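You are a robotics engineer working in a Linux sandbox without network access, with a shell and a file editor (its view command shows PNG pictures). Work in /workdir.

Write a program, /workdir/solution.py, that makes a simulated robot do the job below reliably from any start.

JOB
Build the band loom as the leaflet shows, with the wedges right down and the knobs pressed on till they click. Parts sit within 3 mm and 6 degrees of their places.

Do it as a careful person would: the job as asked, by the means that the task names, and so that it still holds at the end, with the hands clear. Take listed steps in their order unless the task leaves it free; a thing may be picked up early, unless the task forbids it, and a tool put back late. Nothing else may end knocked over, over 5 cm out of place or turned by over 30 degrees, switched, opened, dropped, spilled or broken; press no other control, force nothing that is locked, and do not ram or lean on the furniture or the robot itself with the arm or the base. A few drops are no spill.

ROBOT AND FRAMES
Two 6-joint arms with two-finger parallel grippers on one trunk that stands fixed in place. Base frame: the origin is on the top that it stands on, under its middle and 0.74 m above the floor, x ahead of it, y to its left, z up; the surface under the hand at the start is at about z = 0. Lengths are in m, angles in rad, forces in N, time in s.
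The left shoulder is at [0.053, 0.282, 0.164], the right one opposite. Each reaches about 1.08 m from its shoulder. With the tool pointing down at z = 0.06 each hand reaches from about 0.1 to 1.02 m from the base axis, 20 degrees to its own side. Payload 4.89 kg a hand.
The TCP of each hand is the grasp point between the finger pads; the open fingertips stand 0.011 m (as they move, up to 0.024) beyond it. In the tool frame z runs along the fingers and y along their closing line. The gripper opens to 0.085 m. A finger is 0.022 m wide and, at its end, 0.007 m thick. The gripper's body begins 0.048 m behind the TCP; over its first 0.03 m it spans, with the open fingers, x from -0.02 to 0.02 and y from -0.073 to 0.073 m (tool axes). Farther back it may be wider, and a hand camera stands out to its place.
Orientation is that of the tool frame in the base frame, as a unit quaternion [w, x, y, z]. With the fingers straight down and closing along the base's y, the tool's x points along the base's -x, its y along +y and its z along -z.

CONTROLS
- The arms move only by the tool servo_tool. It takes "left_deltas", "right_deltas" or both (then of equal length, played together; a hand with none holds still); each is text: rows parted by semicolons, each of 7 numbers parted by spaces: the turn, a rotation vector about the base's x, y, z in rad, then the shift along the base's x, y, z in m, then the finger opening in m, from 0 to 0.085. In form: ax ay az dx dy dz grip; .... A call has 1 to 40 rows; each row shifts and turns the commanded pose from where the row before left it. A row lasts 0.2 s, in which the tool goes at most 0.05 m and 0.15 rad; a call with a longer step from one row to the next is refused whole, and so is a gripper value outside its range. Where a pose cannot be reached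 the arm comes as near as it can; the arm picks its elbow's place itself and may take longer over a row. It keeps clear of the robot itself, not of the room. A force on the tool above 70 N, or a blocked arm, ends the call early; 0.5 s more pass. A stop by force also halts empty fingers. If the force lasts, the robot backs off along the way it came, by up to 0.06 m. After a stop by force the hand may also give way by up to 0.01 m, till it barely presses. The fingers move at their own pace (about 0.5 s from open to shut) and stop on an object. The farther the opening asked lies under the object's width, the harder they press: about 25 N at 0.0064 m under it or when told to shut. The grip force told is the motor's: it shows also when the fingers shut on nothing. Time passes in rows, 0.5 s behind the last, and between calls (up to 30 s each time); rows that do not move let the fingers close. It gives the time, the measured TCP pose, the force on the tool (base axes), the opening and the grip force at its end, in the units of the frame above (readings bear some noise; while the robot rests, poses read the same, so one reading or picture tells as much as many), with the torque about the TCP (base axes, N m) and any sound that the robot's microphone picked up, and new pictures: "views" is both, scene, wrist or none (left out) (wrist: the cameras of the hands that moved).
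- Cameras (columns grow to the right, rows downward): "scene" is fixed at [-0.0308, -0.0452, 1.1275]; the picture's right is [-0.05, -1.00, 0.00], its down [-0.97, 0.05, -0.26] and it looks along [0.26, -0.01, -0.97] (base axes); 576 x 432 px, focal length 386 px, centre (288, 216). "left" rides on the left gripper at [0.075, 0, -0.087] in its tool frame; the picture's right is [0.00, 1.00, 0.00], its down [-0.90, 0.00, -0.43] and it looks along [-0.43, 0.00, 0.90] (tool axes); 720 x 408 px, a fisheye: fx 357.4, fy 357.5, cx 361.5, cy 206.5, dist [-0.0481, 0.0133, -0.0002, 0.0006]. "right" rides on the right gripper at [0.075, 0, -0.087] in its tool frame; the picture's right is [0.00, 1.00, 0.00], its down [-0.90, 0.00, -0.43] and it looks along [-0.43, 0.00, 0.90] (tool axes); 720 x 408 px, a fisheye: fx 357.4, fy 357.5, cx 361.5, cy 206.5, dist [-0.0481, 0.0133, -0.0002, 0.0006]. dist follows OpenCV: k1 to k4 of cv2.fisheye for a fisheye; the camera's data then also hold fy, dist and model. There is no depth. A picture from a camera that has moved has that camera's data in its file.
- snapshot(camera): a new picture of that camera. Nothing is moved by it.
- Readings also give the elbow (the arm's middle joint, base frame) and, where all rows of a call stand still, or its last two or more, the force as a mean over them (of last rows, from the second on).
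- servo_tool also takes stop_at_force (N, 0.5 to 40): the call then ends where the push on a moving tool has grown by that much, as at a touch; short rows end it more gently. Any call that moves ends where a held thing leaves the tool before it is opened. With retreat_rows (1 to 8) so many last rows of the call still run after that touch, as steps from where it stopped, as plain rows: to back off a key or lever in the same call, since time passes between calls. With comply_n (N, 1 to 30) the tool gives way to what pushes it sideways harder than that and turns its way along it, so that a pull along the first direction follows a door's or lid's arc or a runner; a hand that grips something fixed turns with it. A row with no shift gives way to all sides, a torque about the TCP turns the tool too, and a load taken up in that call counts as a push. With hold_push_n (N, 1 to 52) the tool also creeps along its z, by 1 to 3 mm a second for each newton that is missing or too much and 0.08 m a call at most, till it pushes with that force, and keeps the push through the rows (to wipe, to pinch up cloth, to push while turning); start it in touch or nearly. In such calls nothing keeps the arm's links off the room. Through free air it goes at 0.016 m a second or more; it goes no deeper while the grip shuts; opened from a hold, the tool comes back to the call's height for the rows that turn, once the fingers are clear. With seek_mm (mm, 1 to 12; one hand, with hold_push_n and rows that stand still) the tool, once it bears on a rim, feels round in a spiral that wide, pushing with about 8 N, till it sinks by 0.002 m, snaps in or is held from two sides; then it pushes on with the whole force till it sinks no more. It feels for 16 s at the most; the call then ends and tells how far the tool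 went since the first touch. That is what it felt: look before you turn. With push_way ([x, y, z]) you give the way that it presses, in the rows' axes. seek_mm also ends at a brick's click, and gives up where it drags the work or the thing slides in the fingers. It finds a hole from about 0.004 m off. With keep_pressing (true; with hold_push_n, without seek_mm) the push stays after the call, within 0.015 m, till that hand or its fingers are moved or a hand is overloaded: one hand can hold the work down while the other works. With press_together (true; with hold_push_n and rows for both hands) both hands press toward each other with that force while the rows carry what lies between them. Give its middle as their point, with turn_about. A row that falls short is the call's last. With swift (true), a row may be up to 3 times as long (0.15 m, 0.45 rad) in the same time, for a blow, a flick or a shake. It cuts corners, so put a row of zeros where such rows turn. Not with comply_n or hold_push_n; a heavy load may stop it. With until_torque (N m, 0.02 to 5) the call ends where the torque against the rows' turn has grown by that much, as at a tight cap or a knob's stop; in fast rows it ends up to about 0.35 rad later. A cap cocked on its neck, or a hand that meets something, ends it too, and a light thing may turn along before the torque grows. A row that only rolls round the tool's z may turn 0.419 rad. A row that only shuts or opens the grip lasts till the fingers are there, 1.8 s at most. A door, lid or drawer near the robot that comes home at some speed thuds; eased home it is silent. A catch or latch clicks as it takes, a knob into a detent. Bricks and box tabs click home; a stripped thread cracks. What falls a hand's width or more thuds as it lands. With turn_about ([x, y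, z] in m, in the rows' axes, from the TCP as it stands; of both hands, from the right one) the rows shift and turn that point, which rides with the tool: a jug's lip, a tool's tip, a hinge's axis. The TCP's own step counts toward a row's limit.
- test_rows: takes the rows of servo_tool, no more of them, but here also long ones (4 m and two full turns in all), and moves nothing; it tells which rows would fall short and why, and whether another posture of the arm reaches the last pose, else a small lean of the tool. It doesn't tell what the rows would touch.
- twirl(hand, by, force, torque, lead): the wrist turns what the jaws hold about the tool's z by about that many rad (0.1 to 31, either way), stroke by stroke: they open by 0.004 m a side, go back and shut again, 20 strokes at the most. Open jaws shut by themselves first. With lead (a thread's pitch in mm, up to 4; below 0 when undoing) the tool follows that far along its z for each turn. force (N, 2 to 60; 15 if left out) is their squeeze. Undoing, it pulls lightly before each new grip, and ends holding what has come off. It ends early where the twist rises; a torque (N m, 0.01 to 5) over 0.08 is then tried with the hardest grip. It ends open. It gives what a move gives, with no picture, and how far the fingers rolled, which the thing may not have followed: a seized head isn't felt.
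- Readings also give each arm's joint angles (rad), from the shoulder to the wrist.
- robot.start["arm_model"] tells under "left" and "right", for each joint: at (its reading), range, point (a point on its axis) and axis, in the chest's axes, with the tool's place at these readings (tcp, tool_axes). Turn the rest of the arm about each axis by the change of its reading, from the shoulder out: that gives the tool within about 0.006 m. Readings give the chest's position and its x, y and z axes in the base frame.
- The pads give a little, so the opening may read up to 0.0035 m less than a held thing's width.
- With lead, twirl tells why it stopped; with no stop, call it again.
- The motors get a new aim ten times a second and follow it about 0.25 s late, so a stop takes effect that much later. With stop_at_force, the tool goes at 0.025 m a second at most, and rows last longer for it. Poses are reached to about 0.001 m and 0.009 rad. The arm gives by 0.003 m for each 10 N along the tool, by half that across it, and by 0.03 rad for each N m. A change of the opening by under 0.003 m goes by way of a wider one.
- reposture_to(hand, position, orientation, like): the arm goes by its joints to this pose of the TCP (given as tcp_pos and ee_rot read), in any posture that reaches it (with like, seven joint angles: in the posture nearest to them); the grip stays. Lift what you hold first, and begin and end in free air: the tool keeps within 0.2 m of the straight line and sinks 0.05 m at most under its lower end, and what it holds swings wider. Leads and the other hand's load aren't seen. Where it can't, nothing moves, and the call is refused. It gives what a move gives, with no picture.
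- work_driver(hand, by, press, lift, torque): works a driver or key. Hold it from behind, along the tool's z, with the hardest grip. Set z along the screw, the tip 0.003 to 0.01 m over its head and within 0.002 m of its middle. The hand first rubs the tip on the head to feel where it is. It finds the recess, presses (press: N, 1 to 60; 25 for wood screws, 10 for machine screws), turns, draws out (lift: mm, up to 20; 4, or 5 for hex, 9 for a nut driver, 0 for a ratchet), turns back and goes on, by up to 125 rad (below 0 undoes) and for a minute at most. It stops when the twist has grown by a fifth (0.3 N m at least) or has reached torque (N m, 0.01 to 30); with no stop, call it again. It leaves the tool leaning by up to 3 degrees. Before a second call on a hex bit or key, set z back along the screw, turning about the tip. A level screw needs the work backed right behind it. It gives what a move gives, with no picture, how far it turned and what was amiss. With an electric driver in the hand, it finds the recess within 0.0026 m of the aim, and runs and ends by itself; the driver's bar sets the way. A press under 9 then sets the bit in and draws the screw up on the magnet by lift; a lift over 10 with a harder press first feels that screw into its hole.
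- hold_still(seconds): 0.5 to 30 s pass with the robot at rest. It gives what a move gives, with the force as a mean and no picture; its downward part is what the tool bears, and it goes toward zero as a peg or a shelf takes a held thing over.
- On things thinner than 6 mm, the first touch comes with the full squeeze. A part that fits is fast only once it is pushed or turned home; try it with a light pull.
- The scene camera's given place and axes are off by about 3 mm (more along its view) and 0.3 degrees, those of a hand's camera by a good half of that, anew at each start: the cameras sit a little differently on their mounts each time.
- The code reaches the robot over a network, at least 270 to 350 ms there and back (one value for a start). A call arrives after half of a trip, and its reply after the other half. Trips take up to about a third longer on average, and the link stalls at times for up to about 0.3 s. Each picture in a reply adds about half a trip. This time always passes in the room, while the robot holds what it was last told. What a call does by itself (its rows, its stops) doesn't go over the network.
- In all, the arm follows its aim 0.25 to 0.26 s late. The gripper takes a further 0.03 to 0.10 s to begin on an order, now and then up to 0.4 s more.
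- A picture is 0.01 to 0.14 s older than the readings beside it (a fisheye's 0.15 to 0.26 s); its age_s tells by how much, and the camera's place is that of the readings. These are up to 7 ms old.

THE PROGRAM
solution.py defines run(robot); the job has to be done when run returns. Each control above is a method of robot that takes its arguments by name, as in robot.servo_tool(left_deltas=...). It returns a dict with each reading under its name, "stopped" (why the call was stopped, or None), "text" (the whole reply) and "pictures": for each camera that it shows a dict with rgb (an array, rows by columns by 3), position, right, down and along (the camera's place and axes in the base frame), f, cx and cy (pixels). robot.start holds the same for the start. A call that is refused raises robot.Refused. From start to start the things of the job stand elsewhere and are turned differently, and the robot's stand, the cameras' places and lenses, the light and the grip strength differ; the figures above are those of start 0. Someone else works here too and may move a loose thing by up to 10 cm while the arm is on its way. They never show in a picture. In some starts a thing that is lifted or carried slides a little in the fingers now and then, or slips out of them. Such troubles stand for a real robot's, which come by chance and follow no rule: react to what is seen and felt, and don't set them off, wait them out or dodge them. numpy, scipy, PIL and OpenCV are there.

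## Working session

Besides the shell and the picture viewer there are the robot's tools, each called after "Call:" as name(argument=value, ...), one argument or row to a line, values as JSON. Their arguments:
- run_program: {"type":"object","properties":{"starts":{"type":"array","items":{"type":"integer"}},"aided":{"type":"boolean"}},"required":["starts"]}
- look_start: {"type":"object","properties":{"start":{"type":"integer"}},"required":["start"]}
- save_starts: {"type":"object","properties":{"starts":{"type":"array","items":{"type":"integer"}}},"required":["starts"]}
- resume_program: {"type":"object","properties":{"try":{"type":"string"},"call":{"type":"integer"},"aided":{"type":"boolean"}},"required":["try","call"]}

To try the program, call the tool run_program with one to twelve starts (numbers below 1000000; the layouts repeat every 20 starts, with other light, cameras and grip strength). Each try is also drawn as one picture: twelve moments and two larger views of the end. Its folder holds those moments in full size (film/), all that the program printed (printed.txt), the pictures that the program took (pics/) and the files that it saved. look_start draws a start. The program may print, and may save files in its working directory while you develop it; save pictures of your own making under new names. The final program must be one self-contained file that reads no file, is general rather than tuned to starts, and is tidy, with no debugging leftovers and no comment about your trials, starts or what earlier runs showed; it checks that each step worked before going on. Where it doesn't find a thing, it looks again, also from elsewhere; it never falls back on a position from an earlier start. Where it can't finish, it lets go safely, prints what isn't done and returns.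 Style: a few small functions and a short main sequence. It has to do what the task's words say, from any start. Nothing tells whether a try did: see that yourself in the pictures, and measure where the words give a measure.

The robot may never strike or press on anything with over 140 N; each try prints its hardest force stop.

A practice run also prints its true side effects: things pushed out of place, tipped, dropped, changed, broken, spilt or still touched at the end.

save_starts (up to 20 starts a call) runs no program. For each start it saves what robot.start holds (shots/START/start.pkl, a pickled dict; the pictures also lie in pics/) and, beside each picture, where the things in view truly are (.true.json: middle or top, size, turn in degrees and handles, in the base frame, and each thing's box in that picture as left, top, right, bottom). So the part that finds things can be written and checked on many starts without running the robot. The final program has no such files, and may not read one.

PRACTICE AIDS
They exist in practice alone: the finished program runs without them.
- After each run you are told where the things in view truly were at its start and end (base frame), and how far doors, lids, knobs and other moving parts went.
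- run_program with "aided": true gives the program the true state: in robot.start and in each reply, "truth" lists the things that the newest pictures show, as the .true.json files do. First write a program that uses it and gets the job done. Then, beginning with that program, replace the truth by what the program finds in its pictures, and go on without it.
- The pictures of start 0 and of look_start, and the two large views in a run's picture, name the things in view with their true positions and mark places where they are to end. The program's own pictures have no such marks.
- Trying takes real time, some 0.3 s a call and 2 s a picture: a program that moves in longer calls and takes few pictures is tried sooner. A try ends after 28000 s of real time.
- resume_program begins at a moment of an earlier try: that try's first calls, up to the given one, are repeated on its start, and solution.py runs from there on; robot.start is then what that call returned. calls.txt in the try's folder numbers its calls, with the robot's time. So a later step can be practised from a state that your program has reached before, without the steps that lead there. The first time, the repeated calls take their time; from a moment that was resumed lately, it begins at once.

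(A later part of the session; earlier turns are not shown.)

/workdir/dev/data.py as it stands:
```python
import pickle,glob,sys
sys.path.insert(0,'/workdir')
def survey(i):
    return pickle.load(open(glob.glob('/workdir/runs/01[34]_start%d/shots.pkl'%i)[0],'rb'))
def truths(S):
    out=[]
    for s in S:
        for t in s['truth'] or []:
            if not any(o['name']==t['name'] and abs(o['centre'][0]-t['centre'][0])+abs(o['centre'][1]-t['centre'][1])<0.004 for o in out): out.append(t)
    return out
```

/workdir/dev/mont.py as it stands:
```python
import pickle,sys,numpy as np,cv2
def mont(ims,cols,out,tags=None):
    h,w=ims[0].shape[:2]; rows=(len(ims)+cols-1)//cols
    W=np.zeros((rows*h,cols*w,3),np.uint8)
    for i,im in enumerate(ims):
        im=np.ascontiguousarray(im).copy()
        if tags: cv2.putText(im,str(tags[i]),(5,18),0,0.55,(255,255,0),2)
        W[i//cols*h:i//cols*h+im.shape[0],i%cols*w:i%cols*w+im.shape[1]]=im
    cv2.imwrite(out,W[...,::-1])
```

```bash
cd /workdir; cat src/i_*.py src/j_*.py 
```

```text
# ---------------------------------------------------------------- what is known of the table, and looking at it

INVENTORY = [BASE, KNOB, KNOB, SHUTTLE, WEDGE, WEDGE, WEDGE, WEDGE, SIDE, SIDE, RACK, HEDDLE, BEAM, BEAM, CRADLE]
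SURVEY = {'left': [(0.47, 0.42), (0.35, 0.3), (0.47, 0.16), (0.33, 0.08)],
          'right': [(0.47, -0.58), (0.35, -0.5), (0.47, -0.32), (0.33, -0.22), (0.47, -0.08)]}  # camera's x and y
LOOKOUT = (0.47, -0.3)  # from where the right hand looks for the wall


class Thing:
    """A part or holder: its pose, whether that was seen, and the place that it fills."""

    def __init__(self, shape):
        self.shape, self.pose, self.place = shape, None, None
        self.seen, self.clicked, self.moves = False, False, 0


def levelled(shape, T):
    """A round part's pose with its z turned upward about its axis."""
    if shape not in (BEAM, KNOB) or abs(T[2, 0]) > 0.95:
        return T
    return T @ pose(roll=np.arctan2(-T[2, 1], T[2, 2]))


def deviation(shape, T, home):
    """How far (m, rad) the shape at T is from home."""
    turned = levelled(shape, T) @ turns_of(shape)
    angles = [norm(twist_between(home, one)[:3]) for one in turned]
    return norm(np.diff(apply(np.array([home, T]), shape.middle[None]), axis=0)), min(angles)


class Bench:
    """The two arms and the things on the table."""

    def __init__(self, robot):
        self.robot, self.arms = robot, {hand: Arm(robot, hand) for hand in HANDS}
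        self.arm = self.arms['right']
        self.things = [Thing(shape) for shape in INVENTORY]
        self.base = self.focus = self.things[0]  # the focus is the thing in work
        self.site, self.explored, self.has_room, self.wall = None, False, False, -np.inf
        self.fixed, self.clutter = np.full(CELLS, 0.27, np.float32), np.zeros(CELLS, np.float32)

    def all(self, shape):
        return [thing for thing in self.things if thing.shape is shape and thing.pose is not None]

    def loose(self):
        return [thing for thing in self.things if thing.shape in STANDS and not thing.place]

    def mounted(self):
        return [thing for thing in self.things if thing.place]

    def free_places(self):
        return [place for place in sum(STEPS, []) if place not in [thing.place for thing in self.things]]

    def is_in(self, thing, place, slack=0.0):
        """Whether the thing's pose is that of the place. A knob stands off till it has clicked."""
        distance, angle = deviation(thing.shape, thing.pose, self.base.pose @ place.home)
        return distance < slack + (8 if thing.shape is KNOB and not thing.clicked else 3) * MM and angle < 6 * DEG

    def move(self, thing, T):
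        """Notes a thing's new pose; the mounted parts go along with the base."""
        thing.pose = T
        for part in self.mounted():
            part.pose = self.base.pose @ part.place.home

    def model(self, thing):
        """The shape to look for, and the things that it is made of: the base counts with the mounted parts."""
        if thing is self.base:
            return loom_with(tuple(part.place for part in self.mounted())), [thing] + self.mounted()
        return thing.shape, [thing]

    def solids(self, *without):
        return [(thing.shape, thing.pose) for thing in self.things if thing.pose is not None and thing not in without]

    def terrain(self, *without, also=()):
        return Terrain(np.maximum(self.fixed, self.clutter), self.solids(*without) + list(also), self.wall)

    def use(self, hand):
        """The arm of that hand, with the other one parked."""
        if self.arm.hand != hand:
            self.park()
            self.arm = self.arms[hand]
        return self.arm

    def park(self):
        self.travel(parked(self.arm.hand))

    def travel(self, goal):
        arm = self.arm
        hull = hand_hull(arm.grasp.width if arm.held else arm.opening)
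        if arm.held:
            hull = np.vstack([hull, apply(arm.offset, arm.held.shape.outline)])
        path = route(arm.hand, arm.tool, goal, hull, self.terrain(arm.held), bool(arm.held))
        arm.follow(path, 0.03 if arm.held else 0.045)

    def view_from(self, hand, tool):
        self.use(hand).opening = 0.085
        self.travel(tool)
        return self.arm.view()

    def view_over(self, hand, spot):
        """A view straight down from high over the spot, or from as near to it as the wall allows."""
        tools = poses([[x, y, 0.49, -np.pi / 2, 0, np.pi] for x, y in np.linspace(spot, LOOKOUT, 8)])
        tools = tools @ inv(self.arms[hand].mount)
        free = links_of(hand, tools)[0][..., 1].min(1) > self.wall + 0.08
        return self.view_from(hand, tools[free.argmax() if free.any() else -1])

    def survey(self, scatter=0.0):
        """Views that cover the table, by hand."""
        return {hand: [self.view_over(hand, spot + RANDOM.uniform(0, scatter, 2)) for spot in SURVEY[hand]]
                for hand in sorted(HANDS, key=lambda hand: hand != self.arm.hand)}

    def viewpoints(self, hand, point, distance, count):
        """Tool poses that turn the camera on the point from different sides, and the share of sides in reach."""
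        aim = apply(self.arms[hand].mount, distance * UP[None])[0]
        numbers = np.c_[np.tile(point, (200, 1)), RANDOM.uniform([-np.pi, -10 * DEG, 0], [np.pi, 20 * DEG, 0], (200, 3))]
        tools = poses(numbers) @ DOWN @ pose(*-aim)
        tools = tools[strain(hand, tools, 0.085, self.terrain()) < 2.5]
        order = np.argsort(links_of(hand, tools)[1])
        chosen = order[(np.linspace(0.1, 0.9, count) * len(order)).astype(int)] if len(order) else order
        return tools[chosen], len(order) / 200

    def look_around(self, point, distance, count):
        options = {hand: self.viewpoints(hand, point, distance, count) for hand in HANDS}
        hand = max(HANDS, key=lambda hand: options[hand][1] + 0.3 * (hand == self.arm.hand))
        return [self.view_from(hand, tool) for tool in options[hand][0]]

    def refit(self, thing, views, least=FAIR_FIT, freedom=None):
        """Fits the thing near where it is believed to be; tells whether it is there."""
        shape, members = self.model(thing)
        found = fit(shape, thing.pose, views, self.solids(*members), freedom_of(*freedom or LOOSENESS.get(shape, FLAT)))
        if found.quality > least:
            self.move(thing, found.pose)
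        return found.quality > least

    def hints(self, thing):
        """Poses that the things found so far suggest for the thing."""
        hints = [] if thing.pose is None else [thing.pose]
        if thing.shape is BEAM:
            hints += [beam.pose @ pose(y=y * MM) for beam in self.all(BEAM) if beam.seen for y in (-55, 55)]
        if thing.shape is CRADLE:
            hints += [pose(*beam.pose[:2, 3], 0, heading(beam.pose)) for beam in self.all(BEAM)]
        return hints + [self.base.pose @ place.home for place in self.free_places() if place.shape is thing.shape]

    def locate(self, volume, things):
        """Checks the things against the views, and searches for those that aren't where they were."""
        for thing in things:
            thing.seen = thing.seen and self.refit(thing, volume.nearest(thing.pose), GOOD_FIT)
        for thing in self.things:
            if (self.base if thing.place else thing).seen:
                volume.erase(thing.shape, thing.pose)
        for thing in things:
            if not thing.seen:
                shape, members = self.model(thing)
                others = [(other.shape, other.pose) for other in self.things if other.seen and other not in members]
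                found = search(shape, volume, others, self.hints(thing))
                thing.seen = found.quality > GOOD_FIT
                if thing.seen or thing.pose is None:
                    self.move(thing, levelled(shape, found.pose))
                    volume.erase(shape, thing.pose)
        self.clutter *= grown(heights_of(self.solids()), 25 * MM) == 0

    def look_again(self, point):
        """Looks round the point from close by, and locates the base and the loose things that were near it."""
        views = self.look_around(point * [1, 1, 0], 0.28, 3)
        near = [thing for thing in self.things if not thing.place
                and norm((thing.pose[:3, 3] - point)[:2]) < (0.2 if thing is self.base else 0.12)]
        if views:
            self.locate(Volume(views), sorted(near, key=lambda thing: (thing is not self.base, thing is not self.focus)))

    def map_ground(self, views):
        """Notes what else there is: the leaflets, the robot's feet, the wall, and anything unknown as a block."""
        x, y, _ = np.moveaxis(FLOOR, -1, 0)
        self.fixed = leaflet_heights(views, self.wall)
        self.fixed[(np.hypot(x, y) < 0.05) | (np.hypot(x - 0.06, np.abs(y) - 0.42) < 0.08) | (y < self.wall)] = 0.1
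        known = (grown(self.fixed, 16 * MM) > 0) | (grown(heights_of(self.solids()), 25 * MM) > 0)
        self.clutter = 0.125 * cv2.morphologyEx(np.float32(~bare_table(views) & ~known), cv2.MORPH_OPEN, np.ones((4, 4)))

    def set_cameras(self, views):
        """Finds the base in the views (by hand), adds close views of it, and sets the cameras right on it."""
        self.base.pose = search(BASE, Volume(sum(views.values(), []), 8 * MM), []).pose
        self.fixed = np.minimum(self.fixed, np.float32(0.1))
        for hand in sorted(HANDS, key=lambda hand: hand != self.arm.hand):
            views[hand] += [self.view_from(hand, tool) for tool in self.viewpoints(hand, self.base.pose[:3, 3], 0.27, 3)[0]]
        self.base.pose, corrections = calibrate(self.base.pose, views)
        self.base.seen = True
        for hand, arm in self.arms.items():
            arm.correction = arm.correction @ corrections[hand]
            for view in views[hand]:
                view.camera = view.camera @ corrections[hand]

    def find_rack(self, volume):
        """Finds the rack together with the wedges and the heddle that stand in it."""
        rack = search(FULL_RACK, volume, self.solids()).pose
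        for shape, T in RACK_PARTS:
            thing = next(thing for thing in self.things if thing.shape is shape and not thing.seen)
            thing.pose, thing.seen = rack @ T, True

    def explore(self):
        """Finds the wall and everything on the table."""
        for self.arm in self.arms.values():
            self.arm.follow([raised(self.arm.tool, 0.08), raised(parked(self.arm.hand), 0.03), parked(self.arm.hand)])
        self.wall = find_wall([self.view_over('right', LOOKOUT)])
        views = self.survey()
        self.wall = find_wall(views['right'])
        self.set_cameras(views)
        volume = Volume(sum(views.values(), []))
        self.find_rack(volume)
        self.locate(volume, self.things)
        self.map_ground(volume.views)
        self.explored = True
        for thing in self.things:
            if not thing.seen:
                self.look_again(thing.pose[:3, 3])


# ---------------------------------------------------------------- handling a part

def pick(bench, thing, plan):
    """Looks at the thing from just above, and grips it."""
    bench.focus, thing.pose = thing, thing.pose @ plan.source_turn
    arm, grasp = bench.use(plan.hand), plan.grasp
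    arm.grasp, arm.opening = grasp, grasp.opening
    bench.travel(raised(thing.pose @ grasp.tool, HOVER))
    if not bench.refit(thing, [arm.view()]):
        raise Trouble(f'the {NAMES[thing.shape]} is not where it was')
    arm.follow([raised(thing.pose @ grasp.tool, HOVER * 0.8)])
    if arm.push(-HOVER * 0.8 * UP, 5 * MM) > 3 * MM:
        raise Trouble(f'the fingers met something on their way to the {NAMES[thing.shape]}')
    arm.grip(0)
    if abs(arm.width - grasp.width + 1 * MM) > 4 * MM:
        raise Trouble(f'the grip missed the {NAMES[thing.shape]}')
    arm.hold(thing)
    draw_out(bench)


def draw_out(bench):
    """Draws a held part that is partly in a place back out of it."""
    arm, base = bench.arm, bench.base.pose
    for place in bench.free_places():
        back = (place.entry - inv(base) @ arm.held.pose)[:3, 3]
        if place.shape is arm.held.shape and 0 < -back @ place.way < 0.05 and norm(np.cross(back, place.way)) < 6 * MM:
            arm.follow([pose(*base[:3, :3] @ place.way * (back @ place.way)) @ arm.tool], 0.005)


def set_down(bench, T, slack=6 * MM):
    """Carries the held thing to T, lowers it till it touches and lets go."""
    arm, thing = bench.arm, bench.arm.held
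    bench.travel(raised(T @ inv(arm.offset), 28 * MM))
    if arm.push(-31 * MM * UP, 3 * MM, 4) > 3 * MM + slack:
        raise Trouble(f'the {NAMES[thing.shape]} met something on its way down')
    arm.release()
    thing.pose = T


def put_aside(bench, thing):
    """Moves the thing to a free spot outside the building's room, from where it can go on to its place."""
    shape, terrain = thing.shape, bench.terrain(thing)
    bench.focus = thing
    thing.moves += 1
    if thing.moves > 5:
        raise Trouble(f'no good spot was found for the {NAMES[shape]}')
    reserved = [(BASE, T) for T in drag_path(bench.base.pose, [bench.site])[0]] + [(SITE, bench.site)]
    onward = [costs_into(place, bench.site[None], terrain)[0] for place in bench.free_places() if place.shape is shape]
    spot = free_spot(shape, costs_at(shape, thing.pose[None], terrain)[0], np.min(onward, 0), thing.pose[:3, 3],
                     bench.terrain(thing, also=reserved))
    plan = plan_move(shape, thing.pose, [spot], terrain)
    pick(bench, thing, plan)
    set_down(bench, spot @ plan.target_turn)


def in_the_way(bench, shape, places):
    """The loose parts that stand where the shape would at one of the places."""
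    return [thing for thing in bench.loose() if overlaps(thing.shape, thing.pose, shape, np.array(places)).any()]


def make_room(bench):
    """Drags the base to where the loom can be built, if it isn't there, and clears its way first."""
    base, loose = bench.base, bench.all(SIDE) + bench.all(KNOB)
    bench.site = choose_site(base.pose, [(thing.shape, thing.pose) for thing in loose], bench.solids(),
                             bench.terrain(base, *loose))
    distance, angle = deviation(BASE, base.pose, bench.site)
    if distance > 8 * MM or angle > 4 * DEG:
        for thing in in_the_way(bench, BASE, drag_path(base.pose, [bench.site])[0]):
            put_aside(bench, thing)
        plan = plan_move(BASE, base.pose, drag_path(base.pose, [bench.site])[0], bench.terrain(base))
        if not np.isfinite(plan.cost):
            raise Trouble('there is no way to drag the base')
        pick(bench, base, plan)
        bench.arm.follow(list(drag_path(base.pose, [bench.site])[0] @ plan.grasp.tool), 0.008)
        bench.arm.release()
        base.pose = bench.site
        if not bench.refit(base, [bench.arm.view()]):
            raise Trouble('the base did not follow the hand')
    bench.has_room = True


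# ---------------------------------------------------------------- putting a part in its place

PROBES = np.array([(0, 0), (0.9, 0), (-0.9, 0), (0, 0.9), (0, -0.9)]) * MM  # across the way in


def look_in_hand(bench, view):
    """Measures how the held thing sits between the fingers."""
    arm, thing = bench.arm, bench.arm.held
    freedom = freedom_of([0.5, 2, 0.5], [1.5, 0.4, 2.5], arm.tool, thing.pose[:3, 3] - arm.tool[:3, 3])
    found = fit(thing.shape, thing.pose, [view], bench.solids(thing), freedom)
    if found.quality > FAIR_FIT:
        thing.pose, arm.offset = found.pose, inv(arm.tool) @ found.pose


def loom_frame(bench, place, view):
    """Where the base is according to the parts that carry the place, as the view shows them."""
    if not bench.refit(bench.base, [view]):
        raise Trouble('the loom is not where it was')
    if place.shape in (SIDE, WEDGE):
        return bench.base.pose
    y, notches = place.home[1, 3], []
    for side in sorted(bench.all(SIDE), key=lambda side: side.place.home[0, 3]):
        found = fit(SIDE, side.pose, [view], bench.solids(side), freedom_of([0, 0, 0.2], [0.6, 0.4, 0], side.pose))
        notches.append(apply(found.pose if found.quality > GOOD_FIT else side.pose, np.array([[y, 0, 0]]))[0])
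    a, b = notches
    return pose(*(a + b)[:2] / 2, 0, np.arctan2(*(b - a)[1::-1])) @ pose(y=-y)


def stand_on_table(arm):
    """Lowers the held side till its foot lies flat on the table, which tells how it sits in the hand."""
    if arm.push(-14 * MM * UP, 2 * MM) < 1.5 * MM:
        raise Trouble('the side did not meet the table')
    arm.offset = inv(arm.tool) @ pose(*arm.held.pose[:2, 3], 0, heading(arm.held.pose))


def catches(bench, place, way):
    """Starts the held part on its tenons or stub. A miss meets no force, for the loom is light, but shifts it."""
    before = bench.base.pose @ place.home
    bench.arm.push(way * place.lead, 2 * MM)
    seen = bench.refit(bench.base, [bench.arm.view()])
    return seen and (bench.base.pose @ place.home - before)[:3, 3] @ way < place.lead / 3.5


def goes_in(bench, frame, place, turn, probe):
    """Pushes the held part in from the place's entry, off its middle by the probe; tells whether it went home."""
    arm, way = bench.arm, frame[:3, :3] @ place.way
    entry = pose(*probe[0] * frame[:3, 1] + probe[1] * np.cross(way, frame[:3, 1])) @ frame @ place.entry @ turn
    if place.shape is SIDE:
        arm.bring(raised(entry, 8 * MM))
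        stand_on_table(arm)
    else:
        arm.bring(entry)
    if not place.lead or catches(bench, place, way):
        depth = (bench.base.pose @ place.home - arm.held.pose)[:3, 3] @ way + place.overshoot
        if arm.push(way * depth, 2 * MM) < place.overshoot + 7 * MM:
            return True
    arm.bring(entry)
    return False


def insert(bench, place, turn):
    """Sets the held part in; if it doesn't go at once, looks anew and feels round."""
    arm = bench.arm
    for (measured, reach), probe in itertools.product(((False, 1), (True, 1), (False, 2.2)), PROBES):
        view = arm.view()
        if not probe.any():
            arm.offset = arm.first_offset
            arm.held.pose = arm.tool @ arm.offset
        if measured and not probe.any() or place.shape is KNOB:
            look_in_hand(bench, view)
        if goes_in(bench, loom_frame(bench, place, view), place, turn, probe * reach):
            return
    raise Trouble(f'the {NAMES[place.shape]} does not go in')


def sits(bench, thing, place, views):
    """Whether the views show the thing in the place; one view alone tells less exactly."""
    alone = len(views) == 1
    thing.place, thing.pose = None, bench.base.pose @ place.home
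    freedom = [0.7 if alone else 2] * 3, (2, 2, 1 if alone else 2)
    if bench.refit(thing, views, freedom=freedom) and bench.is_in(thing, place, alone * 1 * MM):
        thing.place, thing.pose = place, bench.base.pose @ place.home
    return thing.place is place


def choose_move(bench, places):
    """The best loose part for one of the places, that place, the plan, and what must be moved first."""
    shape, base, options = places[0].shape, bench.base.pose, []
    for thing, place in itertools.product([thing for thing in bench.loose() if thing.shape is shape], places):
        targets = [base @ place.hover, base @ place.home]
        blockers = [other for other in in_the_way(bench, shape, targets) if other is not thing and shape is SIDE]
        plan = plan_move(shape, thing.pose, targets, bench.terrain(thing, *blockers))
        cost = (min(plan.cost, 50) + 10 * len(blockers) + 10 * norm((thing.pose - targets[0])[:3, 3])
                + (plan.hand != bench.arm.hand) + 100 * (not thing.seen))
        options.append((cost, thing, place, plan, blockers))
    _, thing, place, plan, blockers = min(options, key=lambda option: option[0])
    if shape is SIDE:
        blockers += [other for other in in_the_way(bench, SITE, [base]) if other.shape is KNOB and other.moves < 2]
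    return thing, place, plan, blockers + [thing] * int(plan.cost > 12 + 10 * thing.moves)


def mount(bench, places):
    """Puts a loose part in one of the places, or first moves one from where it hinders or is hard to take."""
    bench.site = bench.base.pose
    thing, place, plan, to_move = choose_move(bench, places)
    if to_move:
        return put_aside(bench, to_move[0])
    pick(bench, thing, plan)
    bench.travel(bench.base.pose @ place.hover @ plan.target_turn @ inv(bench.arm.offset))
    insert(bench, place, plan.target_turn)
    bench.arm.release()
    view = bench.arm.view()
    if not (bench.refit(bench.base, [view]) and sits(bench, thing, place, [view])):
        raise Trouble(f'the {NAMES[thing.shape]} does not sit in its place')


def click_knob(bench, knob):
    """Pinches the knob against the side till it clicks."""
    bench.focus, pinches = knob, PINCHES[np.sign(knob.place.home[1, 3])]
    costs = grasp_costs(pinches, TURNS[BASE], bench.base.pose[None], bench.terrain(knob, *bench.all(BEAM)))
    costs = costs[0, :, :, 0] + [[hand != bench.arm.hand] for hand in HANDS]
    if not np.isfinite(costs.min()):
        raise Trouble('there is no way to pinch the knob')
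    h, g = np.unravel_index(costs.argmin(), costs.shape)
    arm = bench.use(list(HANDS)[h])
    arm.grasp, arm.opening = pinches[g], pinches[g].opening
    bench.travel(raised(bench.base.pose @ arm.grasp.tool, HOVER))
    if arm.push(-HOVER * UP, 5 * MM) > 3 * MM:
        raise Trouble('the fingers met something on their way to the knob')
    heard = any('snap' in reply['text'] for reply in (arm.grip(0), arm.send(STILL * 3)))
    knob.clicked = heard or abs(arm.width - arm.grasp.width) < 1 * MM
    arm.release()
    bench.refit(bench.base, [arm.view()])
    if not knob.clicked:
        raise Trouble('the knob did not click')


# ---------------------------------------------------------------- the job

MAX_TROUBLES = 12


def inspect(bench):
    """Looks at the loom from three sides; a part that doesn't sit counts as loose again."""
    views = bench.look_around(bench.base.pose[:3, 3], 0.3, 3)
    if not (views and bench.refit(bench.base, views)):
        raise Trouble('the loom is not where it was')
    for thing in bench.mounted():
        if not sits(bench, thing, thing.place, views):
            bench.focus, thing.clicked = thing, False
            raise Trouble(f'the {NAMES[thing.shape]} does not sit in its place')


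def free_hand(bench):
    """Puts what the hand holds back where it came from, lets go and rises."""
    arm = bench.arm
    if arm.held and arm.held is not bench.base:
        draw_out(bench)
        arm.offset = arm.first_offset
        set_down(bench, arm.source, slack=1)
    elif arm.grasp:
        arm.release()


def take_stock(bench):
    """Finds out where things are after a trouble."""
    free_hand(bench)
    thing = bench.focus
    thing.seen = bool(thing.place)
    bench.look_again(thing.pose[:3, 3])
    if not (thing.seen and bench.base.seen):
        bench.locate(Volume(sum(bench.survey(0.03).values(), [])), [bench.base] + bench.loose())
    for thing, place in itertools.product(bench.loose(), bench.free_places()):
        if thing.seen and thing.shape is place.shape and bench.is_in(thing, place):
            thing.place, thing.pose = place, bench.base.pose @ place.home
    bench.has_room = bool(bench.mounted())


def build(bench):
    """Does what is left of the leaflet's steps, in their order."""
    if not bench.has_room:
        make_room(bench)
    while True:
        for knob in bench.all(KNOB):
            if knob.place and not knob.clicked:
                click_knob(bench, knob)
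        free = bench.free_places()
        if not free:
            return inspect(bench)
        mount(bench, [place for place in free if place.shape is free[0].shape])


def attempt(bench, *steps):
    """Takes the steps; tells whether all of them worked."""
    try:
        for step in steps:
            step(bench)
    except (Trouble, bench.robot.Refused) as trouble:
        print(f'Trouble: {trouble}.')
        return False
    return True


def run(robot):
    bench = Bench(robot)
    done = any(attempt(bench, take_stock if bench.explored else Bench.explore, build) for _ in range(MAX_TROUBLES))
    if not attempt(bench, free_hand):
        attempt(bench, lambda bench: bench.arm.release())
    attempt(bench, Bench.park)
    missing = [f'{NAMES[place.shape]} not in place' for place in bench.free_places()]
    missing += ['knob not clicked' for knob in bench.all(KNOB) if knob.place and not knob.clicked]
    print('The loom is built.' if done else f'Not done: {", ".join(missing) or "the last check"}.')
```

```bash
cd /workdir; cat dev/hooks.py; cat dev/mk.sh dev/build.sh; cat dev/viz.py; ls runs/023_start62 runs/023_start62/film | head -40
```

```text
# ======================= development hooks
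import pickle as _pk, time as _tm, sys as _sys, traceback as _tb
_LOG = open('log.txt', 'w'); _VIEWS = []; _FITS = []; _ST = dict(truth=None, calls=0, t=0)
def _log(*a): __import__('builtins').print('[%d]' % _ST['calls'], *a, file=_LOG, flush=True)
def _r(v, k=1000, d=1): return ' '.join(('%.' + str(d) + 'f') % (x * k) for x in np.ravel(v))
_TN = {BASE: 'loom base', SIDE: 'loom side', WEDGE: 'loom wedge', BEAM: 'loom beam', KNOB: 'beam knob', HEDDLE: 'heddle', SHUTTLE: 'stick shuttle', RACK: 'wedge holder', CRADLE: 'beam holder'}
def _nm(shape): return NAMES.get(shape, 'kit' if shape is FULL_RACK else 'loom')
def _terr(shape, T, views):
    if shape not in NAMES: shape = RACK if shape is FULL_RACK else BASE
    c = apply(T, shape.middle[None])[0]
    L = [np.array(t['centre']) for v in views for t in (v.truth or []) if t['name'] == _TN[shape]]
    if not L: return ''
    return 'err ' + _r(c - min(L, key=lambda p: norm(p - c)), d=0)
class _Robot:
    def __init__(s, r): s.r = r; s.start = r.start; s.Refused = r.Refused
    def __getattr__(s, n):
        def f(**k):
            d = getattr(s.r, n)(**k); _ST['calls'] += 1
            if d.get('pictures'): _ST['truth'] = d.get('truth')
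            if 't' in d: _ST['t'] = d['t']; _ST['last'] = d
            extra = [l[:110] for l in d.get('text', '').split('\n') if l.startswith('heard') or 'reach' in l]
            if d.get('stopped') or extra: _log('      !', str(d.get('stopped'))[:60], extra)
            return d
        return f
_view = Arm.view
def _v(s):
    v = _view(s); v.truth = _ST['truth']; v.index = len(_VIEWS); v.hand = s.hand
    _VIEWS.append(dict(pic={k: x for k, x in v.picture.items() if k != 'rgb'}, tool=v.tool, opening=v.opening, hand=s.hand, truth=v.truth, call=_ST['calls']))
    return v
Arm.view = _v
_fit = fit
def fit(shape, T, views, others, freedom):
    f = _fit(shape, T, views, others, freedom); who = _sys._getframe(1).f_code.co_name
    if who in ('refit', 'look_in_hand', 'loom_frame'):
        up = _sys._getframe(2).f_code.co_name if who == 'refit' else 'hand' if who == 'look_in_hand' else 'notch'
        d = twist_between(T, f.pose); m = apply(f.pose, shape.middle[None]) - apply(T, shape.middle[None])
        _log('    fit#%d %s %s v%s q%.2f n%d d %s / %s' % (len(_FITS), up[:6], _nm(shape), ','.join(str(v.index) for v in views), f.quality, f.count, _r(m @ T[:3, :3]), _r(d[:3] @ T[:3, :3], 1 / DEG)), _terr(shape, f.pose, views))
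        _FITS.append(dict(who=up, shape=_nm(shape), places=[sum(STEPS, []).index(t.place) for t in _ST['bench'].mounted()], T=T, views=[v.index for v in views], cams=[v.camera for v in views], others=[(NAMES[s], P) for s, P in others], freedom=freedom, result=tuple(f)))
    return f
def _wrap(obj, name, before=None, after=None):
    f = obj[name] if isinstance(obj, dict) else getattr(obj, name)
    def g(*a, **k):
        if before: _log(before(*a, **k))
        r = f(*a, **k)
        if after: _log(after(r, *a, **k))
        return r
    g.__name__ = name
    obj.__setitem__(name, g) if isinstance(obj, dict) else setattr(obj, name, g)
_G = globals()
_wrap(_G, 'search', after=lambda r, s, vol, *a: '  search %s q%.2f n%d at %s %s' % (_nm(s), r.quality, r.count, _r(r.pose[:3, 3], d=0), _terr(s, r.pose, vol.views)))
_wrap(_G, 'calibrate', after=lambda r, T, v: 'calibrate %s %s' % (['%s | %s' % (_r(twist_between(np.eye(4), c)[:3]), _r(c[:3, 3])) for c in r[1].values()], _terr(BASE, r[0], sum(v.values(), []))))
_wrap(_G, 'choose_site', after=lambda r, base, *a: 'site %s %d' % (_r((r - base)[:2, 3], d=0), wrapped(heading(r) - heading(base)) / DEG))
_wrap(_G, 'pick', before=lambda b, t, p: 'PICK %s %s at %s lean %d cost %.1f t=%d cpu=%d' % (NAMES[t.shape], p.hand, _r(t.pose[:3, 3], d=0), np.arccos(np.clip(-(t.pose @ p.source_turn @ p.grasp.tool)[2, 2], -1, 1)) / DEG, p.cost, _ST['t'], _tm.process_time()))
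_wrap(_G, 'put_aside', before=lambda b, t: 'ASIDE ' + NAMES[t.shape])
_wrap(_G, 'insert', before=lambda b, p, t: '  insert %s' % _r(p.home[:3, 3], d=0))
_wrap(_G, 'inspect', before=lambda b: 'INSPECT')
_wrap(_G, 'click_knob', before=lambda b, k: 'CLICK')
_wrap(_G, 'catches', after=lambda r, *a: '    catches %s' % r)
_wrap(_G, 'find_wall', after=lambda r, *a: 'wall %.3f' % r)
_print = print
def print(*a, **k):
    _log('SAY', *a)
    if not str(a[0]).startswith('Trouble'): _print(str(a[0])[:60])
_isin = Bench.is_in
def _ii(b, t, p, *a):
    r = _isin(b, t, p, *a); d = deviation(t.shape, t.pose, b.base.pose @ p.home)
    if d[0] < 0.03: _log('  is_in %s %s %.1f %.1f' % (NAMES[t.shape], r, d[0] * 1000, d[1] / DEG))
    return r
Bench.is_in = _ii
_bi = Bench.__init__
def _b(s, r): _ST['bench'] = s; _bi(s, r)
Bench.__init__ = _b
_wrap(Arm, 'push', after=lambda r, s, sh, *a: '    push %.0f left %.1f f %s' % (norm(sh) * 1000, r * 1000, _r(_ST['last'][s.hand + '_ft_force'], 1)))
_wrap(Arm, 'grip', after=lambda r, s, o: '    grip %.0f -> %.1f' % (o * 1000, s.width * 1000))
_wrap(Arm, 'bring', after=lambda r, s, g: '    bring %s' % _r(twist_between(s.held.pose, g)))
_mg = Bench.map_ground
def _m(s, vol):
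    _mg(s, vol); h = np.maximum(np.maximum(s.fixed, s.clutter), heights_of(s.solids()))
    cv2.imwrite('ground.png', (np.sqrt(np.clip(h / 0.27, 0, 1)) * 255).astype(np.uint8)[::-1, ::-1])
Bench.map_ground = _m
_run = run
def run(robot):
    try: _run(_Robot(robot))
    except Exception: _log('CRASH', _tb.format_exc()); print('CRASH')
    _log('END t=%d cpu=%d' % (_ST['t'], _tm.process_time()))
    _pk.dump(dict(views=_VIEWS, fits=_FITS), open('dump.pkl', 'wb'))
#!/bin/bash
cd /workdir; bash dev/build.sh; cat loom.py dev/hooks.py > solution.py; python3 -m py_compile solution.py
#!/bin/bash
cd /workdir; cat src/[a-z]_*.py > loom.py
import sys,pickle,glob; sys.path[:0]=['/workdir','/workdir/dev']
from loom import *
from mont import mont
from data import *
import loom
def truth_pose(t):
    n=t['name']; c=np.array(t['centre']); y=t['yaw']*DEG
    M={'loom base':(BASE,0),'loom side':(SIDE,90),'loom wedge':(WEDGE,90),'loom beam':(BEAM,90),'beam knob':(KNOB,0),'heddle':(HEDDLE,0),'stick shuttle':(SHUTTLE,0),'wedge holder':(RACK,90),'beam holder':(CRADLE,90)}
    if n not in M: return None
    s,o=M[n]; y+=o*DEG
    if s is BEAM and np.cos(y)>0: y+=np.pi
    if s is RACK and np.cos(y)<0: y+=np.pi
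    T=pose(*c,y,pitch=np.pi/2 if s is KNOB else 0)@pose(*-s.middle)
    if s in (BASE,SIDE,RACK,CRADLE): T[2,3]=0
    return s,T
def view_of(s,corr=np.eye(4)): return View(s['pic'],s['T'],s.get('width',0.085),corr)
def draw(view,things,which=None,zoom=2,crop=None):
    im=cv2.resize(view.picture['rgb'],None,fx=zoom,fy=zoom,interpolation=cv2.INTER_CUBIC); allp=[]
    for k,(s,T) in enumerate(things):
        if which is not None and k not in which: continue
        P,_=visible_edges(s,T,view,things[:k]+things[k+1:])
        px=(view.project(P)+0.5)*zoom-0.5; allp.append(px)
        for p in px: cv2.circle(im,(int(p[0]*8),int(p[1]*8)),6,(0,255,0),-1,cv2.LINE_AA,3)
    if crop and allp and len(np.vstack(allp)):
        a=np.vstack(allp); c=(a.min(0)+a.max(0))/2; w,h=crop
        x=int(np.clip(c[0]-w/2,0,im.shape[1]-w)); y=int(np.clip(c[1]-h/2,0,im.shape[0]-h)); im=im[y:y+h,x:x+w]
    elif crop: im=im[:crop[1],:crop[0]]
    return im
NAME={id(getattr(loom,n)):n for n in 'BASE SIDE WEDGE BEAM KNOB HEDDLE SHUTTLE RACK CRADLE'.split()}
def load(run):
    S=pickle.load(open(glob.glob('/workdir/runs/%03d_*'%run)[0]+'/shots.pkl','rb'))
    for s in S:
        if 'T' not in s:
            s['T']=np.eye(4); s['T'][:3,:3]=s['R']; s['T'][:3,3]=s['p']
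    return S
import json,os
from PIL import Image
def rundir(run,start=None): return glob.glob('/workdir/runs/%03d_start%s'%(run,'*' if start is None else start))[0]
class Dump:
    def __init__(s,d):
        s.d=d; D=pickle.load(open(d+'/dump.pkl','rb')); s.V=D['views']; s.F=D['fits']
        s.files=[f for f in sorted(glob.glob(d+'/pics/*.png'),key=lambda f:int(os.path.basename(f).split('_')[0])) if not os.path.basename(f).startswith('000')]
        s.corr={}
        for f in s.F:
            for k,c in zip(f['views'],f['cams']): s.corr[s.V[k]['hand']]=inv(camera_pose(s.V[k]['pic']))@c
    def view(s,k):
        v=s.V[k]; p=dict(v['pic'],rgb=np.array(Image.open(s.files[k]).convert('RGB')))
        w=View(p,v['tool'],v['opening'],s.corr.get(v['hand'],np.eye(4))); w.truth=v['truth']; w.hand=v['hand']; return w
    def fit(s,k):
        f=s.F[k]; return (loom_with(tuple(sum(STEPS,[])[i] for i in f['places'])) if f['shape']=='loom' else SH[f['shape']]),f['T'],[s.view(i) for i in f['views']],[(SH[n],T) for n,T in f['others']],f['freedom']
    def show(s,k,T=None,zoom=2,crop=(700,500)):
        sh,T0,V,O,fr=s.fit(k); T=s.F[k]['result'][0] if T is None else T
        return [draw(v,[(sh,T)]+O,[0],zoom,crop) for v in V]
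SH={n:s for s,n in NAMES.items()}
def save(ims,cols=2):
    while len(ims)%cols: ims.append(ims[0]*0)
    cv2.imwrite('/workdir/a.png',np.vstack([np.hstack(ims[k:k+cols]) for k in range(0,len(ims),cols)])[...,::-1])
runs/023_start62:
calls.txt
dump.pkl
film
film.png
ground.png
log.txt
pics
printed.txt
solution.py

runs/023_start62/film:
00_0s.png
01_61s.png
02_125s.png
03_229s.png
04_365s.png
05_564s.png
06_868s.png
07_1128s.png
08_1394s.png
09_1635s.png
10_2014s.png
11_2474s.png
```

```bash
cd /workdir; grep -n "" runs/023_start62/log.txt | sed -n '/shuttle/,$p' | cut -c1-220 | tail -n 90 | head -70; cat dev/t_plan.py
```

```text
1528:[1102]     fit#602 notch side v273 q0.09 n8 d -0.0 -0.0 0.0 / 0.0 0.0 -0.0 err -1 -4 -0
1529:[1102]     fit#603 notch side v273 q0.56 n183 d 0.1 -0.1 -0.0 / 0.0 0.0 -0.0 err 0 -1 -0
1530:[1103]     bring -1.6 -8.1 5.5 1.0 0.5 0.0
1531:[1104]       ! stopped in row 5 (right hand): the force on the tool changed []
1532:[1104]     push 27 left 23.2 f -0.3 0.1 0.8
1533:[1105]     bring -1.9 -2.1 -4.5 -0.2 -0.0 0.2
1534:[1106]     fit#604 loom_f loom v274 q0.36 n959 d -0.1 -0.3 0.0 / 0.0 0.0 -0.0 err -1 -2 0
1535:[1106]     fit#605 notch side v274 q0.08 n7 d -0.1 0.0 0.0 / 0.0 0.0 0.0 err -1 -4 -0
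1536:[1106]     fit#606 notch side v274 q0.53 n196 d 0.1 -0.2 0.0 / 0.0 0.0 0.0 err 0 -1 -0
1537:[1107]     bring -1.9 -2.1 -5.5 -0.7 0.3 0.2
1538:[1108]       ! stopped in row 4 (right hand): the force on the tool changed []
1539:[1108]     push 27 left 22.9 f 0.6 -0.2 1.6
1540:[1109]     bring -1.9 -2.1 -5.5 1.0 0.2 0.0
1541:[1110]     fit#607 hand shuttle v275 q0.41 n65 d -0.6 -0.2 0.8 / -0.1 1.4 0.4 err -1 0 1
1542:[1110]     fit#608 loom_f loom v275 q0.36 n938 d 0.1 0.4 0.0 / 0.0 0.0 -0.0 err -1 -2 0
1543:[1110]     fit#609 notch side v275 q0.08 n7 d -0.0 -0.0 0.0 / 0.0 0.0 -0.0 err -1 -4 -0
1544:[1110]     fit#610 notch side v275 q0.52 n189 d 0.0 -0.1 0.0 / 0.0 0.0 0.0 err 0 -1 -0
1545:[1111]     bring 2.9 -0.7 0.4 0.1 0.3 -0.1
1546:[1112]       ! stopped in row 8 (right hand): the force on the tool changed []
1547:[1112]     push 27 left 16.5 f -0.2 0.6 -0.2
1548:[1113]     bring 5.0 -4.7 0.4 0.2 0.3 -0.2
1549:[1114]     fit#611 loom_f loom v276 q0.37 n1036 d -0.0 -0.1 -0.0 / 0.0 0.0 0.0 err -1 -2 0
1550:[1114]     fit#612 notch side v276 q0.04 n5 d -0.0 0.0 0.0 / 0.0 0.0 0.0 err -1 -4 -0
1551:[1114]     fit#613 notch side v276 q0.58 n236 d 0.2 -0.1 0.0 / 0.0 0.0 0.0 err 0 -1 -0
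1552:[1115]     bring 3.0 -4.7 5.3 -0.1 -0.1 -0.2
1553:[1116]       ! stopped in row 9 (right hand): the force on the tool changed []
1554:[1116]     push 27 left 16.0 f -0.7 1.2 1.2
1555:[1117]     bring 3.0 -2.7 -2.6 -0.2 0.5 0.6
1556:[1118]     fit#614 loom_f loom v277 q0.36 n959 d 0.0 0.5 0.0 / 0.0 0.0 0.3 err -1 -2 0
1557:[1118]     fit#615 notch side v277 q0.02 n5 d 0.0 -0.0 0.0 / 0.0 0.0 -0.0 err -1 -4 -0
1558:[1118]     fit#616 notch side v277 q0.56 n205 d 0.1 -0.1 0.0 / 0.0 0.0 -0.0 err -1 -1 -0
1559:[1119]     bring 3.1 -2.7 -7.3 -0.9 0.7 0.2
1560:[1120]       ! stopped in row 8 (right hand): the force on the tool changed []
1561:[1120]     push 27 left 15.2 f -1.0 -0.7 0.4
1562:[1121]     bring -4.9 -5.1 2.6 0.5 -0.5 -0.5
1563:[1122]     fit#617 loom_f loom v278 q0.39 n1024 d -0.1 -0.6 -0.0 / 0.0 0.0 0.0 err -1 -1 0
1564:[1122]     fit#618 notch side v278 q0.08 n7 d -0.0 0.0 0.0 / 0.0 0.0 0.0 err -1 -3 -0
1565:[1122]     fit#619 notch side v278 q0.61 n264 d -0.0 -0.1 0.0 / 0.0 0.0 -0.0 err -1 -1 -0
1566:[1123]     bring -4.9 -5.1 1.8 1.0 0.0 -0.6
1567:[1124]       ! stopped in row 9 (right hand): the force on the tool changed []
1568:[1124]     push 28 left 15.5 f 0.5 0.5 0.2
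1569:[1125]     bring 2.9 -0.7 1.9 -0.0 0.4 -0.1
1570:[1126]     fit#620 loom_f loom v279 q0.38 n1022 d 0.2 0.2 -0.0 / 0.0 0.0 -0.0 err -1 -1 0
1571:[1126]     fit#621 notch side v279 q0.03 n6 d -0.0 0.0 0.0 / 0.0 0.0 0.0 err -1 -3 -0
1572:[1126]     fit#622 notch side v279 q0.55 n266 d -0.1 -0.2 0.0 / 0.0 0.0 -0.0 err -1 -1 -0
1573:[1127]     bring 3.1 -4.7 2.8 0.5 0.9 0.1
1574:[1128]       ! stopped in row 9 (right hand): the force on the tool changed []
1575:[1128]     push 27 left 15.1 f 0.0 -0.2 0.1
1576:[1129]     bring 5.0 -2.6 -1.2 -0.3 -0.4 0.5
1577:[1130]     fit#623 loom_f loom v280 q0.36 n914 d -0.1 0.1 0.0 / 0.0 0.0 0.0 err -1 -1 0
1578:[1130]     fit#624 notch side v280 q0.04 n7 d 0.0 -0.0 0.0 / 0.0 0.0 -0.0 err -1 -3 -0
1579:[1130]     fit#625 notch side v280 q0.55 n196 d 0.2 -0.1 0.0 / 0.0 0.0 -0.0 err -1 -1 -0
1580:[1131]     bring -1.7 -6.1 -1.1 -0.1 -0.2 0.3
1581:[1132]       ! stopped in row 10 (right hand): the force on the tool change []
1582:[1132]     push 27 left 13.7 f -0.4 0.1 1.2
1583:[1133]     bring 4.5 -9.8 2.9 0.5 0.2 -1.1
1584:[1134]     fit#626 loom_f loom v281 q0.36 n936 d 0.1 0.5 0.0 / 0.0 0.0 0.0 err -1 -2 0
1585:[1134]     fit#627 notch side v281 q0.03 n8 d -0.0 0.0 0.0 / 0.0 0.0 -0.0 err -1 -4 -0
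1586:[1134]     fit#628 notch side v281 q0.60 n178 d 0.1 -0.1 0.0 / 0.0 0.0 0.0 err -1 -1 -0
1587:[1135]     bring 0.5 -10.0 4.9 0.5 -0.4 -1.4
1588:[1136]       ! stopped in row 10 (right hand): the force on the tool change []
1589:[1136]     push 28 left 15.5 f -0.6 0.4 1.1
1590:[1137]     bring -1.9 -2.1 -1.1 -0.4 0.4 0.5
1591:[1138]     fit#629 loom_f loom v282 q0.36 n910 d 0.1 2.0 0.0 / 0.0 0.0 0.6 err -1 -2 0
1592:[1138]     fit#630 notch side v282 q0.05 n5 d -0.0 0.0 0.0 / 0.0 0.0 0.0 err -1 -4 -0
1593:[1138]     fit#631 notch side v282 q0.57 n178 d 0.1 -0.1 0.0 / 0.0 0.0 0.0 err -0 -1 -0
1594:[1139]     bring -1.8 -4.1 1.0 -0.6 1.5 -0.7
1595:[1140]       ! stopped in row 9 (right hand): the force on the tool changed []
1596:[1140]     push 28 left 14.8 f -0.9 0.4 0.8
1597:[1141]     bring 0.1 -2.0 1.0 0.8 0.5 0.0
from t_lay import *
import time,traceback
class Fake:
    def __init__(s,i):
        s.start=pickle.load(open(f'/workdir/shots/{i}/start.pkl','rb')); s.T={h:parked(h) for h in HANDS}; s.calls=0; s.rows=0
        s.start.update(s.reply('left',0.085)); s.start.update(s.reply('right',0.085))
    def reply(s,h,w): return {h+'_tcp_pos':s.T[h][:3,3],h+'_ee_rot':np.roll(Rotation.from_matrix(s.T[h][:3,:3]).as_quat(),1),h+'_width':w,'stopped':None,'text':'snap'}
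    def servo_tool(s,stop_at_force=None,**k):
        (key,txt),=k.items(); h=key.split('_')[0]; R=np.array([[float(v) for v in r.split()] for r in txt.split(';')]); assert len(R)<=40
        assert norm(R[:,3:6],axis=1).max()<=0.05 and norm(R[:,:3],axis=1).max()<=0.15
        s.calls+=1; s.rows+=len(R)
        for r in R: s.T[h]=moved(s.T[h],r[:6])
        return s.reply(h,R[-1,6] or s.b.arms[h].grasp.width)
EV=[]
def explore(b):
    b.arms['left'].robot.b=b; tt=all_truth(I); P=[t for t in map(truth_pose,tt) if t]
    for th in b.things:
        k=next((k for k,(s,T) in enumerate(P) if s is th.shape),None)
        if k is not None: th.pose=P.pop(k)[1]; th.seen=True
    for th in b.things:
        if th.pose is None:
            if th.shape is RACK:
                H=b.all(HEDDLE)[0].pose; th.pose=min([pose(*H[:2,3],0,heading(H)+k)@pose(y=-.0325) for k in (0,np.pi)],key=lambda T:norm((T@pose(y=-.0375))[:2,3]-np.mean([w.pose[:2,3] for w in b.all(WEDGE)],0)))
            else: th.pose=pose(*b.all(BEAM)[0].pose[:2,3],0,heading(b.all(BEAM)[0].pose)); th.pose=pose(y=min(t.pose[1,3] for t in b.all(BEAM))-th.pose[1,3])@th.pose@pose(x=0.0)
    x,y=np.indices(CELLS)*CELL+CORNER[:,None,None]; b.fixed[:]=0
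    for t in tt:
        if 'leaflet' in t['name']:
            a=t['yaw']*DEG+np.pi/2; u=(x-t['centre'][0])*np.cos(a)+(y-t['centre'][1])*np.sin(a)+0.0965; v=-(x-t['centre'][0])*np.sin(a)+(y-t['centre'][1])*np.cos(a)
            b.fixed=np.maximum(b.fixed,np.clip(u*np.tan(55*DEG),0,0.27)*(abs(v)<0.22)).astype(np.float32)
        elif truth_pose(t) is None: b.clutter[np.hypot(x-t['centre'][0],y-t['centre'][1])<0.02]=0.125
    b.fixed[np.hypot(x,y)<0.05]=0.1; b.fixed[np.hypot(x-0.06,abs(y)-0.42)<0.08]=0.1
    b.wall=[t['centre'][1] for t in tt if t['name']=='yarn peg'][0]-1.06+0.004; b.fixed[y<b.wall]=0.1
    b.clutter[(y>0.68)|(y<-0.92)|(x<0)]=0.125
    b.explored=True; global B,START; B=b; START=b.solids()
Bench.explore=explore; Bench.refit=lambda *a,**k:True; Arm.view=lambda s:None; loom.look_in_hand=lambda *a:None; loom.fit=lambda s,T,*a:Fit(T,1,1)
Bench.look_again=lambda *a:None; loom.stand_on_table=lambda a:a.push(-8*MM*UP,2*MM); Fake.Refused=KeyError
def wrap(name,after):
    f=getattr(loom,name)
    def g(*a,**k):
        r=f(*a,**k); after(r,*a,**k); return r
    setattr(loom,name,g)
TR=[]
def on_route(r,hand,start,goal,hull,terrain,low):
    c=links_of(hand,np.array(r))[0][:,3:,1].min()-terrain.wall
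    if c<0.062: EV.append('[WALL %d]'%(c*1000))
    if low:
        P=np.array(r); z=apply(P,hull)[...,2].min(1); EV.append('^%d'%(z.max()*1000)); TR.append(P[:,:3,3])
wrap('route',on_route)
wrap('pick',lambda r,b,t,p:EV.append(' %s%s%s'%(p.hand[0].upper(),NAMES[t.shape][:2],'' if b.arm.tool[2,2]<-0.99 else '/%d'%(np.arccos(-b.arm.tool[2,2])/DEG))))
wrap('put_aside',lambda r,b,t:(EV.append('*'),ASIDE.append((t.shape,t.pose))))
wrap('choose_site',lambda r,base,*a:EV.append('site %d,%d,%d'%(*(r-base)[:2,3]*1000,wrapped(heading(r)-heading(base))/DEG)))
ims=[]
import os
if os.environ.get('V'): wrap('plan_move',lambda r,s,*a:EV.append('(%.1f)'%r.cost))
_pa=loom.put_aside
def pa(*a):
    if a[1].moves>2:
        b,t=a; filled=[o.place for o in b.things]
        for p in sum(STEPS,[]):
            if p.shape is t.shape and p not in filled:
                print('into',np.round((b.site@p.home)[:3,3],2),np.round(costs_into(p,b.site[None],b.terrain(t))[0],1).tolist(),np.round(costs_into(p,b.site[None],b.terrain(b.base,*[o for o in b.things if o.place or o.shape is KNOB]))[0],1).tolist())
                for o in b.things:
                    if o is not t and (o.place or o is b.base):
                        c=costs_into(p,b.site[None],b.terrain(*[q for q in b.things if q is not o and (q.place or q is b.base or q is t)]))[0]
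                        print(NAMES[o.shape],np.round((inv(b.site)@o.pose)[:3,3],3),np.round(c[1],1))
        print('at',np.round(t.pose[:3,3],3),np.round(costs_at(t.shape,t.pose[None],b.terrain(t))[0],1).tolist())
        raise RuntimeError('loop')
    return _pa(*a)
loom.put_aside=pa
def shape_on(im,s,T,col):
    cv2.polylines(im,[cv2.convexHull(np.array([px(p) for p in apply(T,s.outline)]))],True,col,1)
for I in map(int,sys.argv[1:]):
    EV.clear(); TR.clear(); ASIDE=[]; F=Fake(I); t=time.time()
    try: loom.run(F)
    except Exception: print(traceback.format_exc()[-300:])
    print(I,''.join(EV),'| %d calls %d rows %.0fs'%(F.calls,F.rows,time.time()-t),flush=True)
    im=canvas()
    for s,T in START: shape_on(im,s,T,(0,150,0))
    for t_ in all_truth(I):
        if truth_pose(t_) is None: rect(im,t_,(0,0,255))
    for s,T in ASIDE: shape_on(im,s,T,(255,0,255))
    shape_on(im,SITE,B.base.pose,(255,0,0)); cv2.circle(im,px(apply(B.base.pose,np.array([[0.12,0,0]]))[0]),3,(255,0,0),-1)
    cv2.putText(im,str(I),(2,14),0,0.5,(0,0,0)); cv2.imwrite('/tmp/plan%d.png'%I,im[...,::-1])
```

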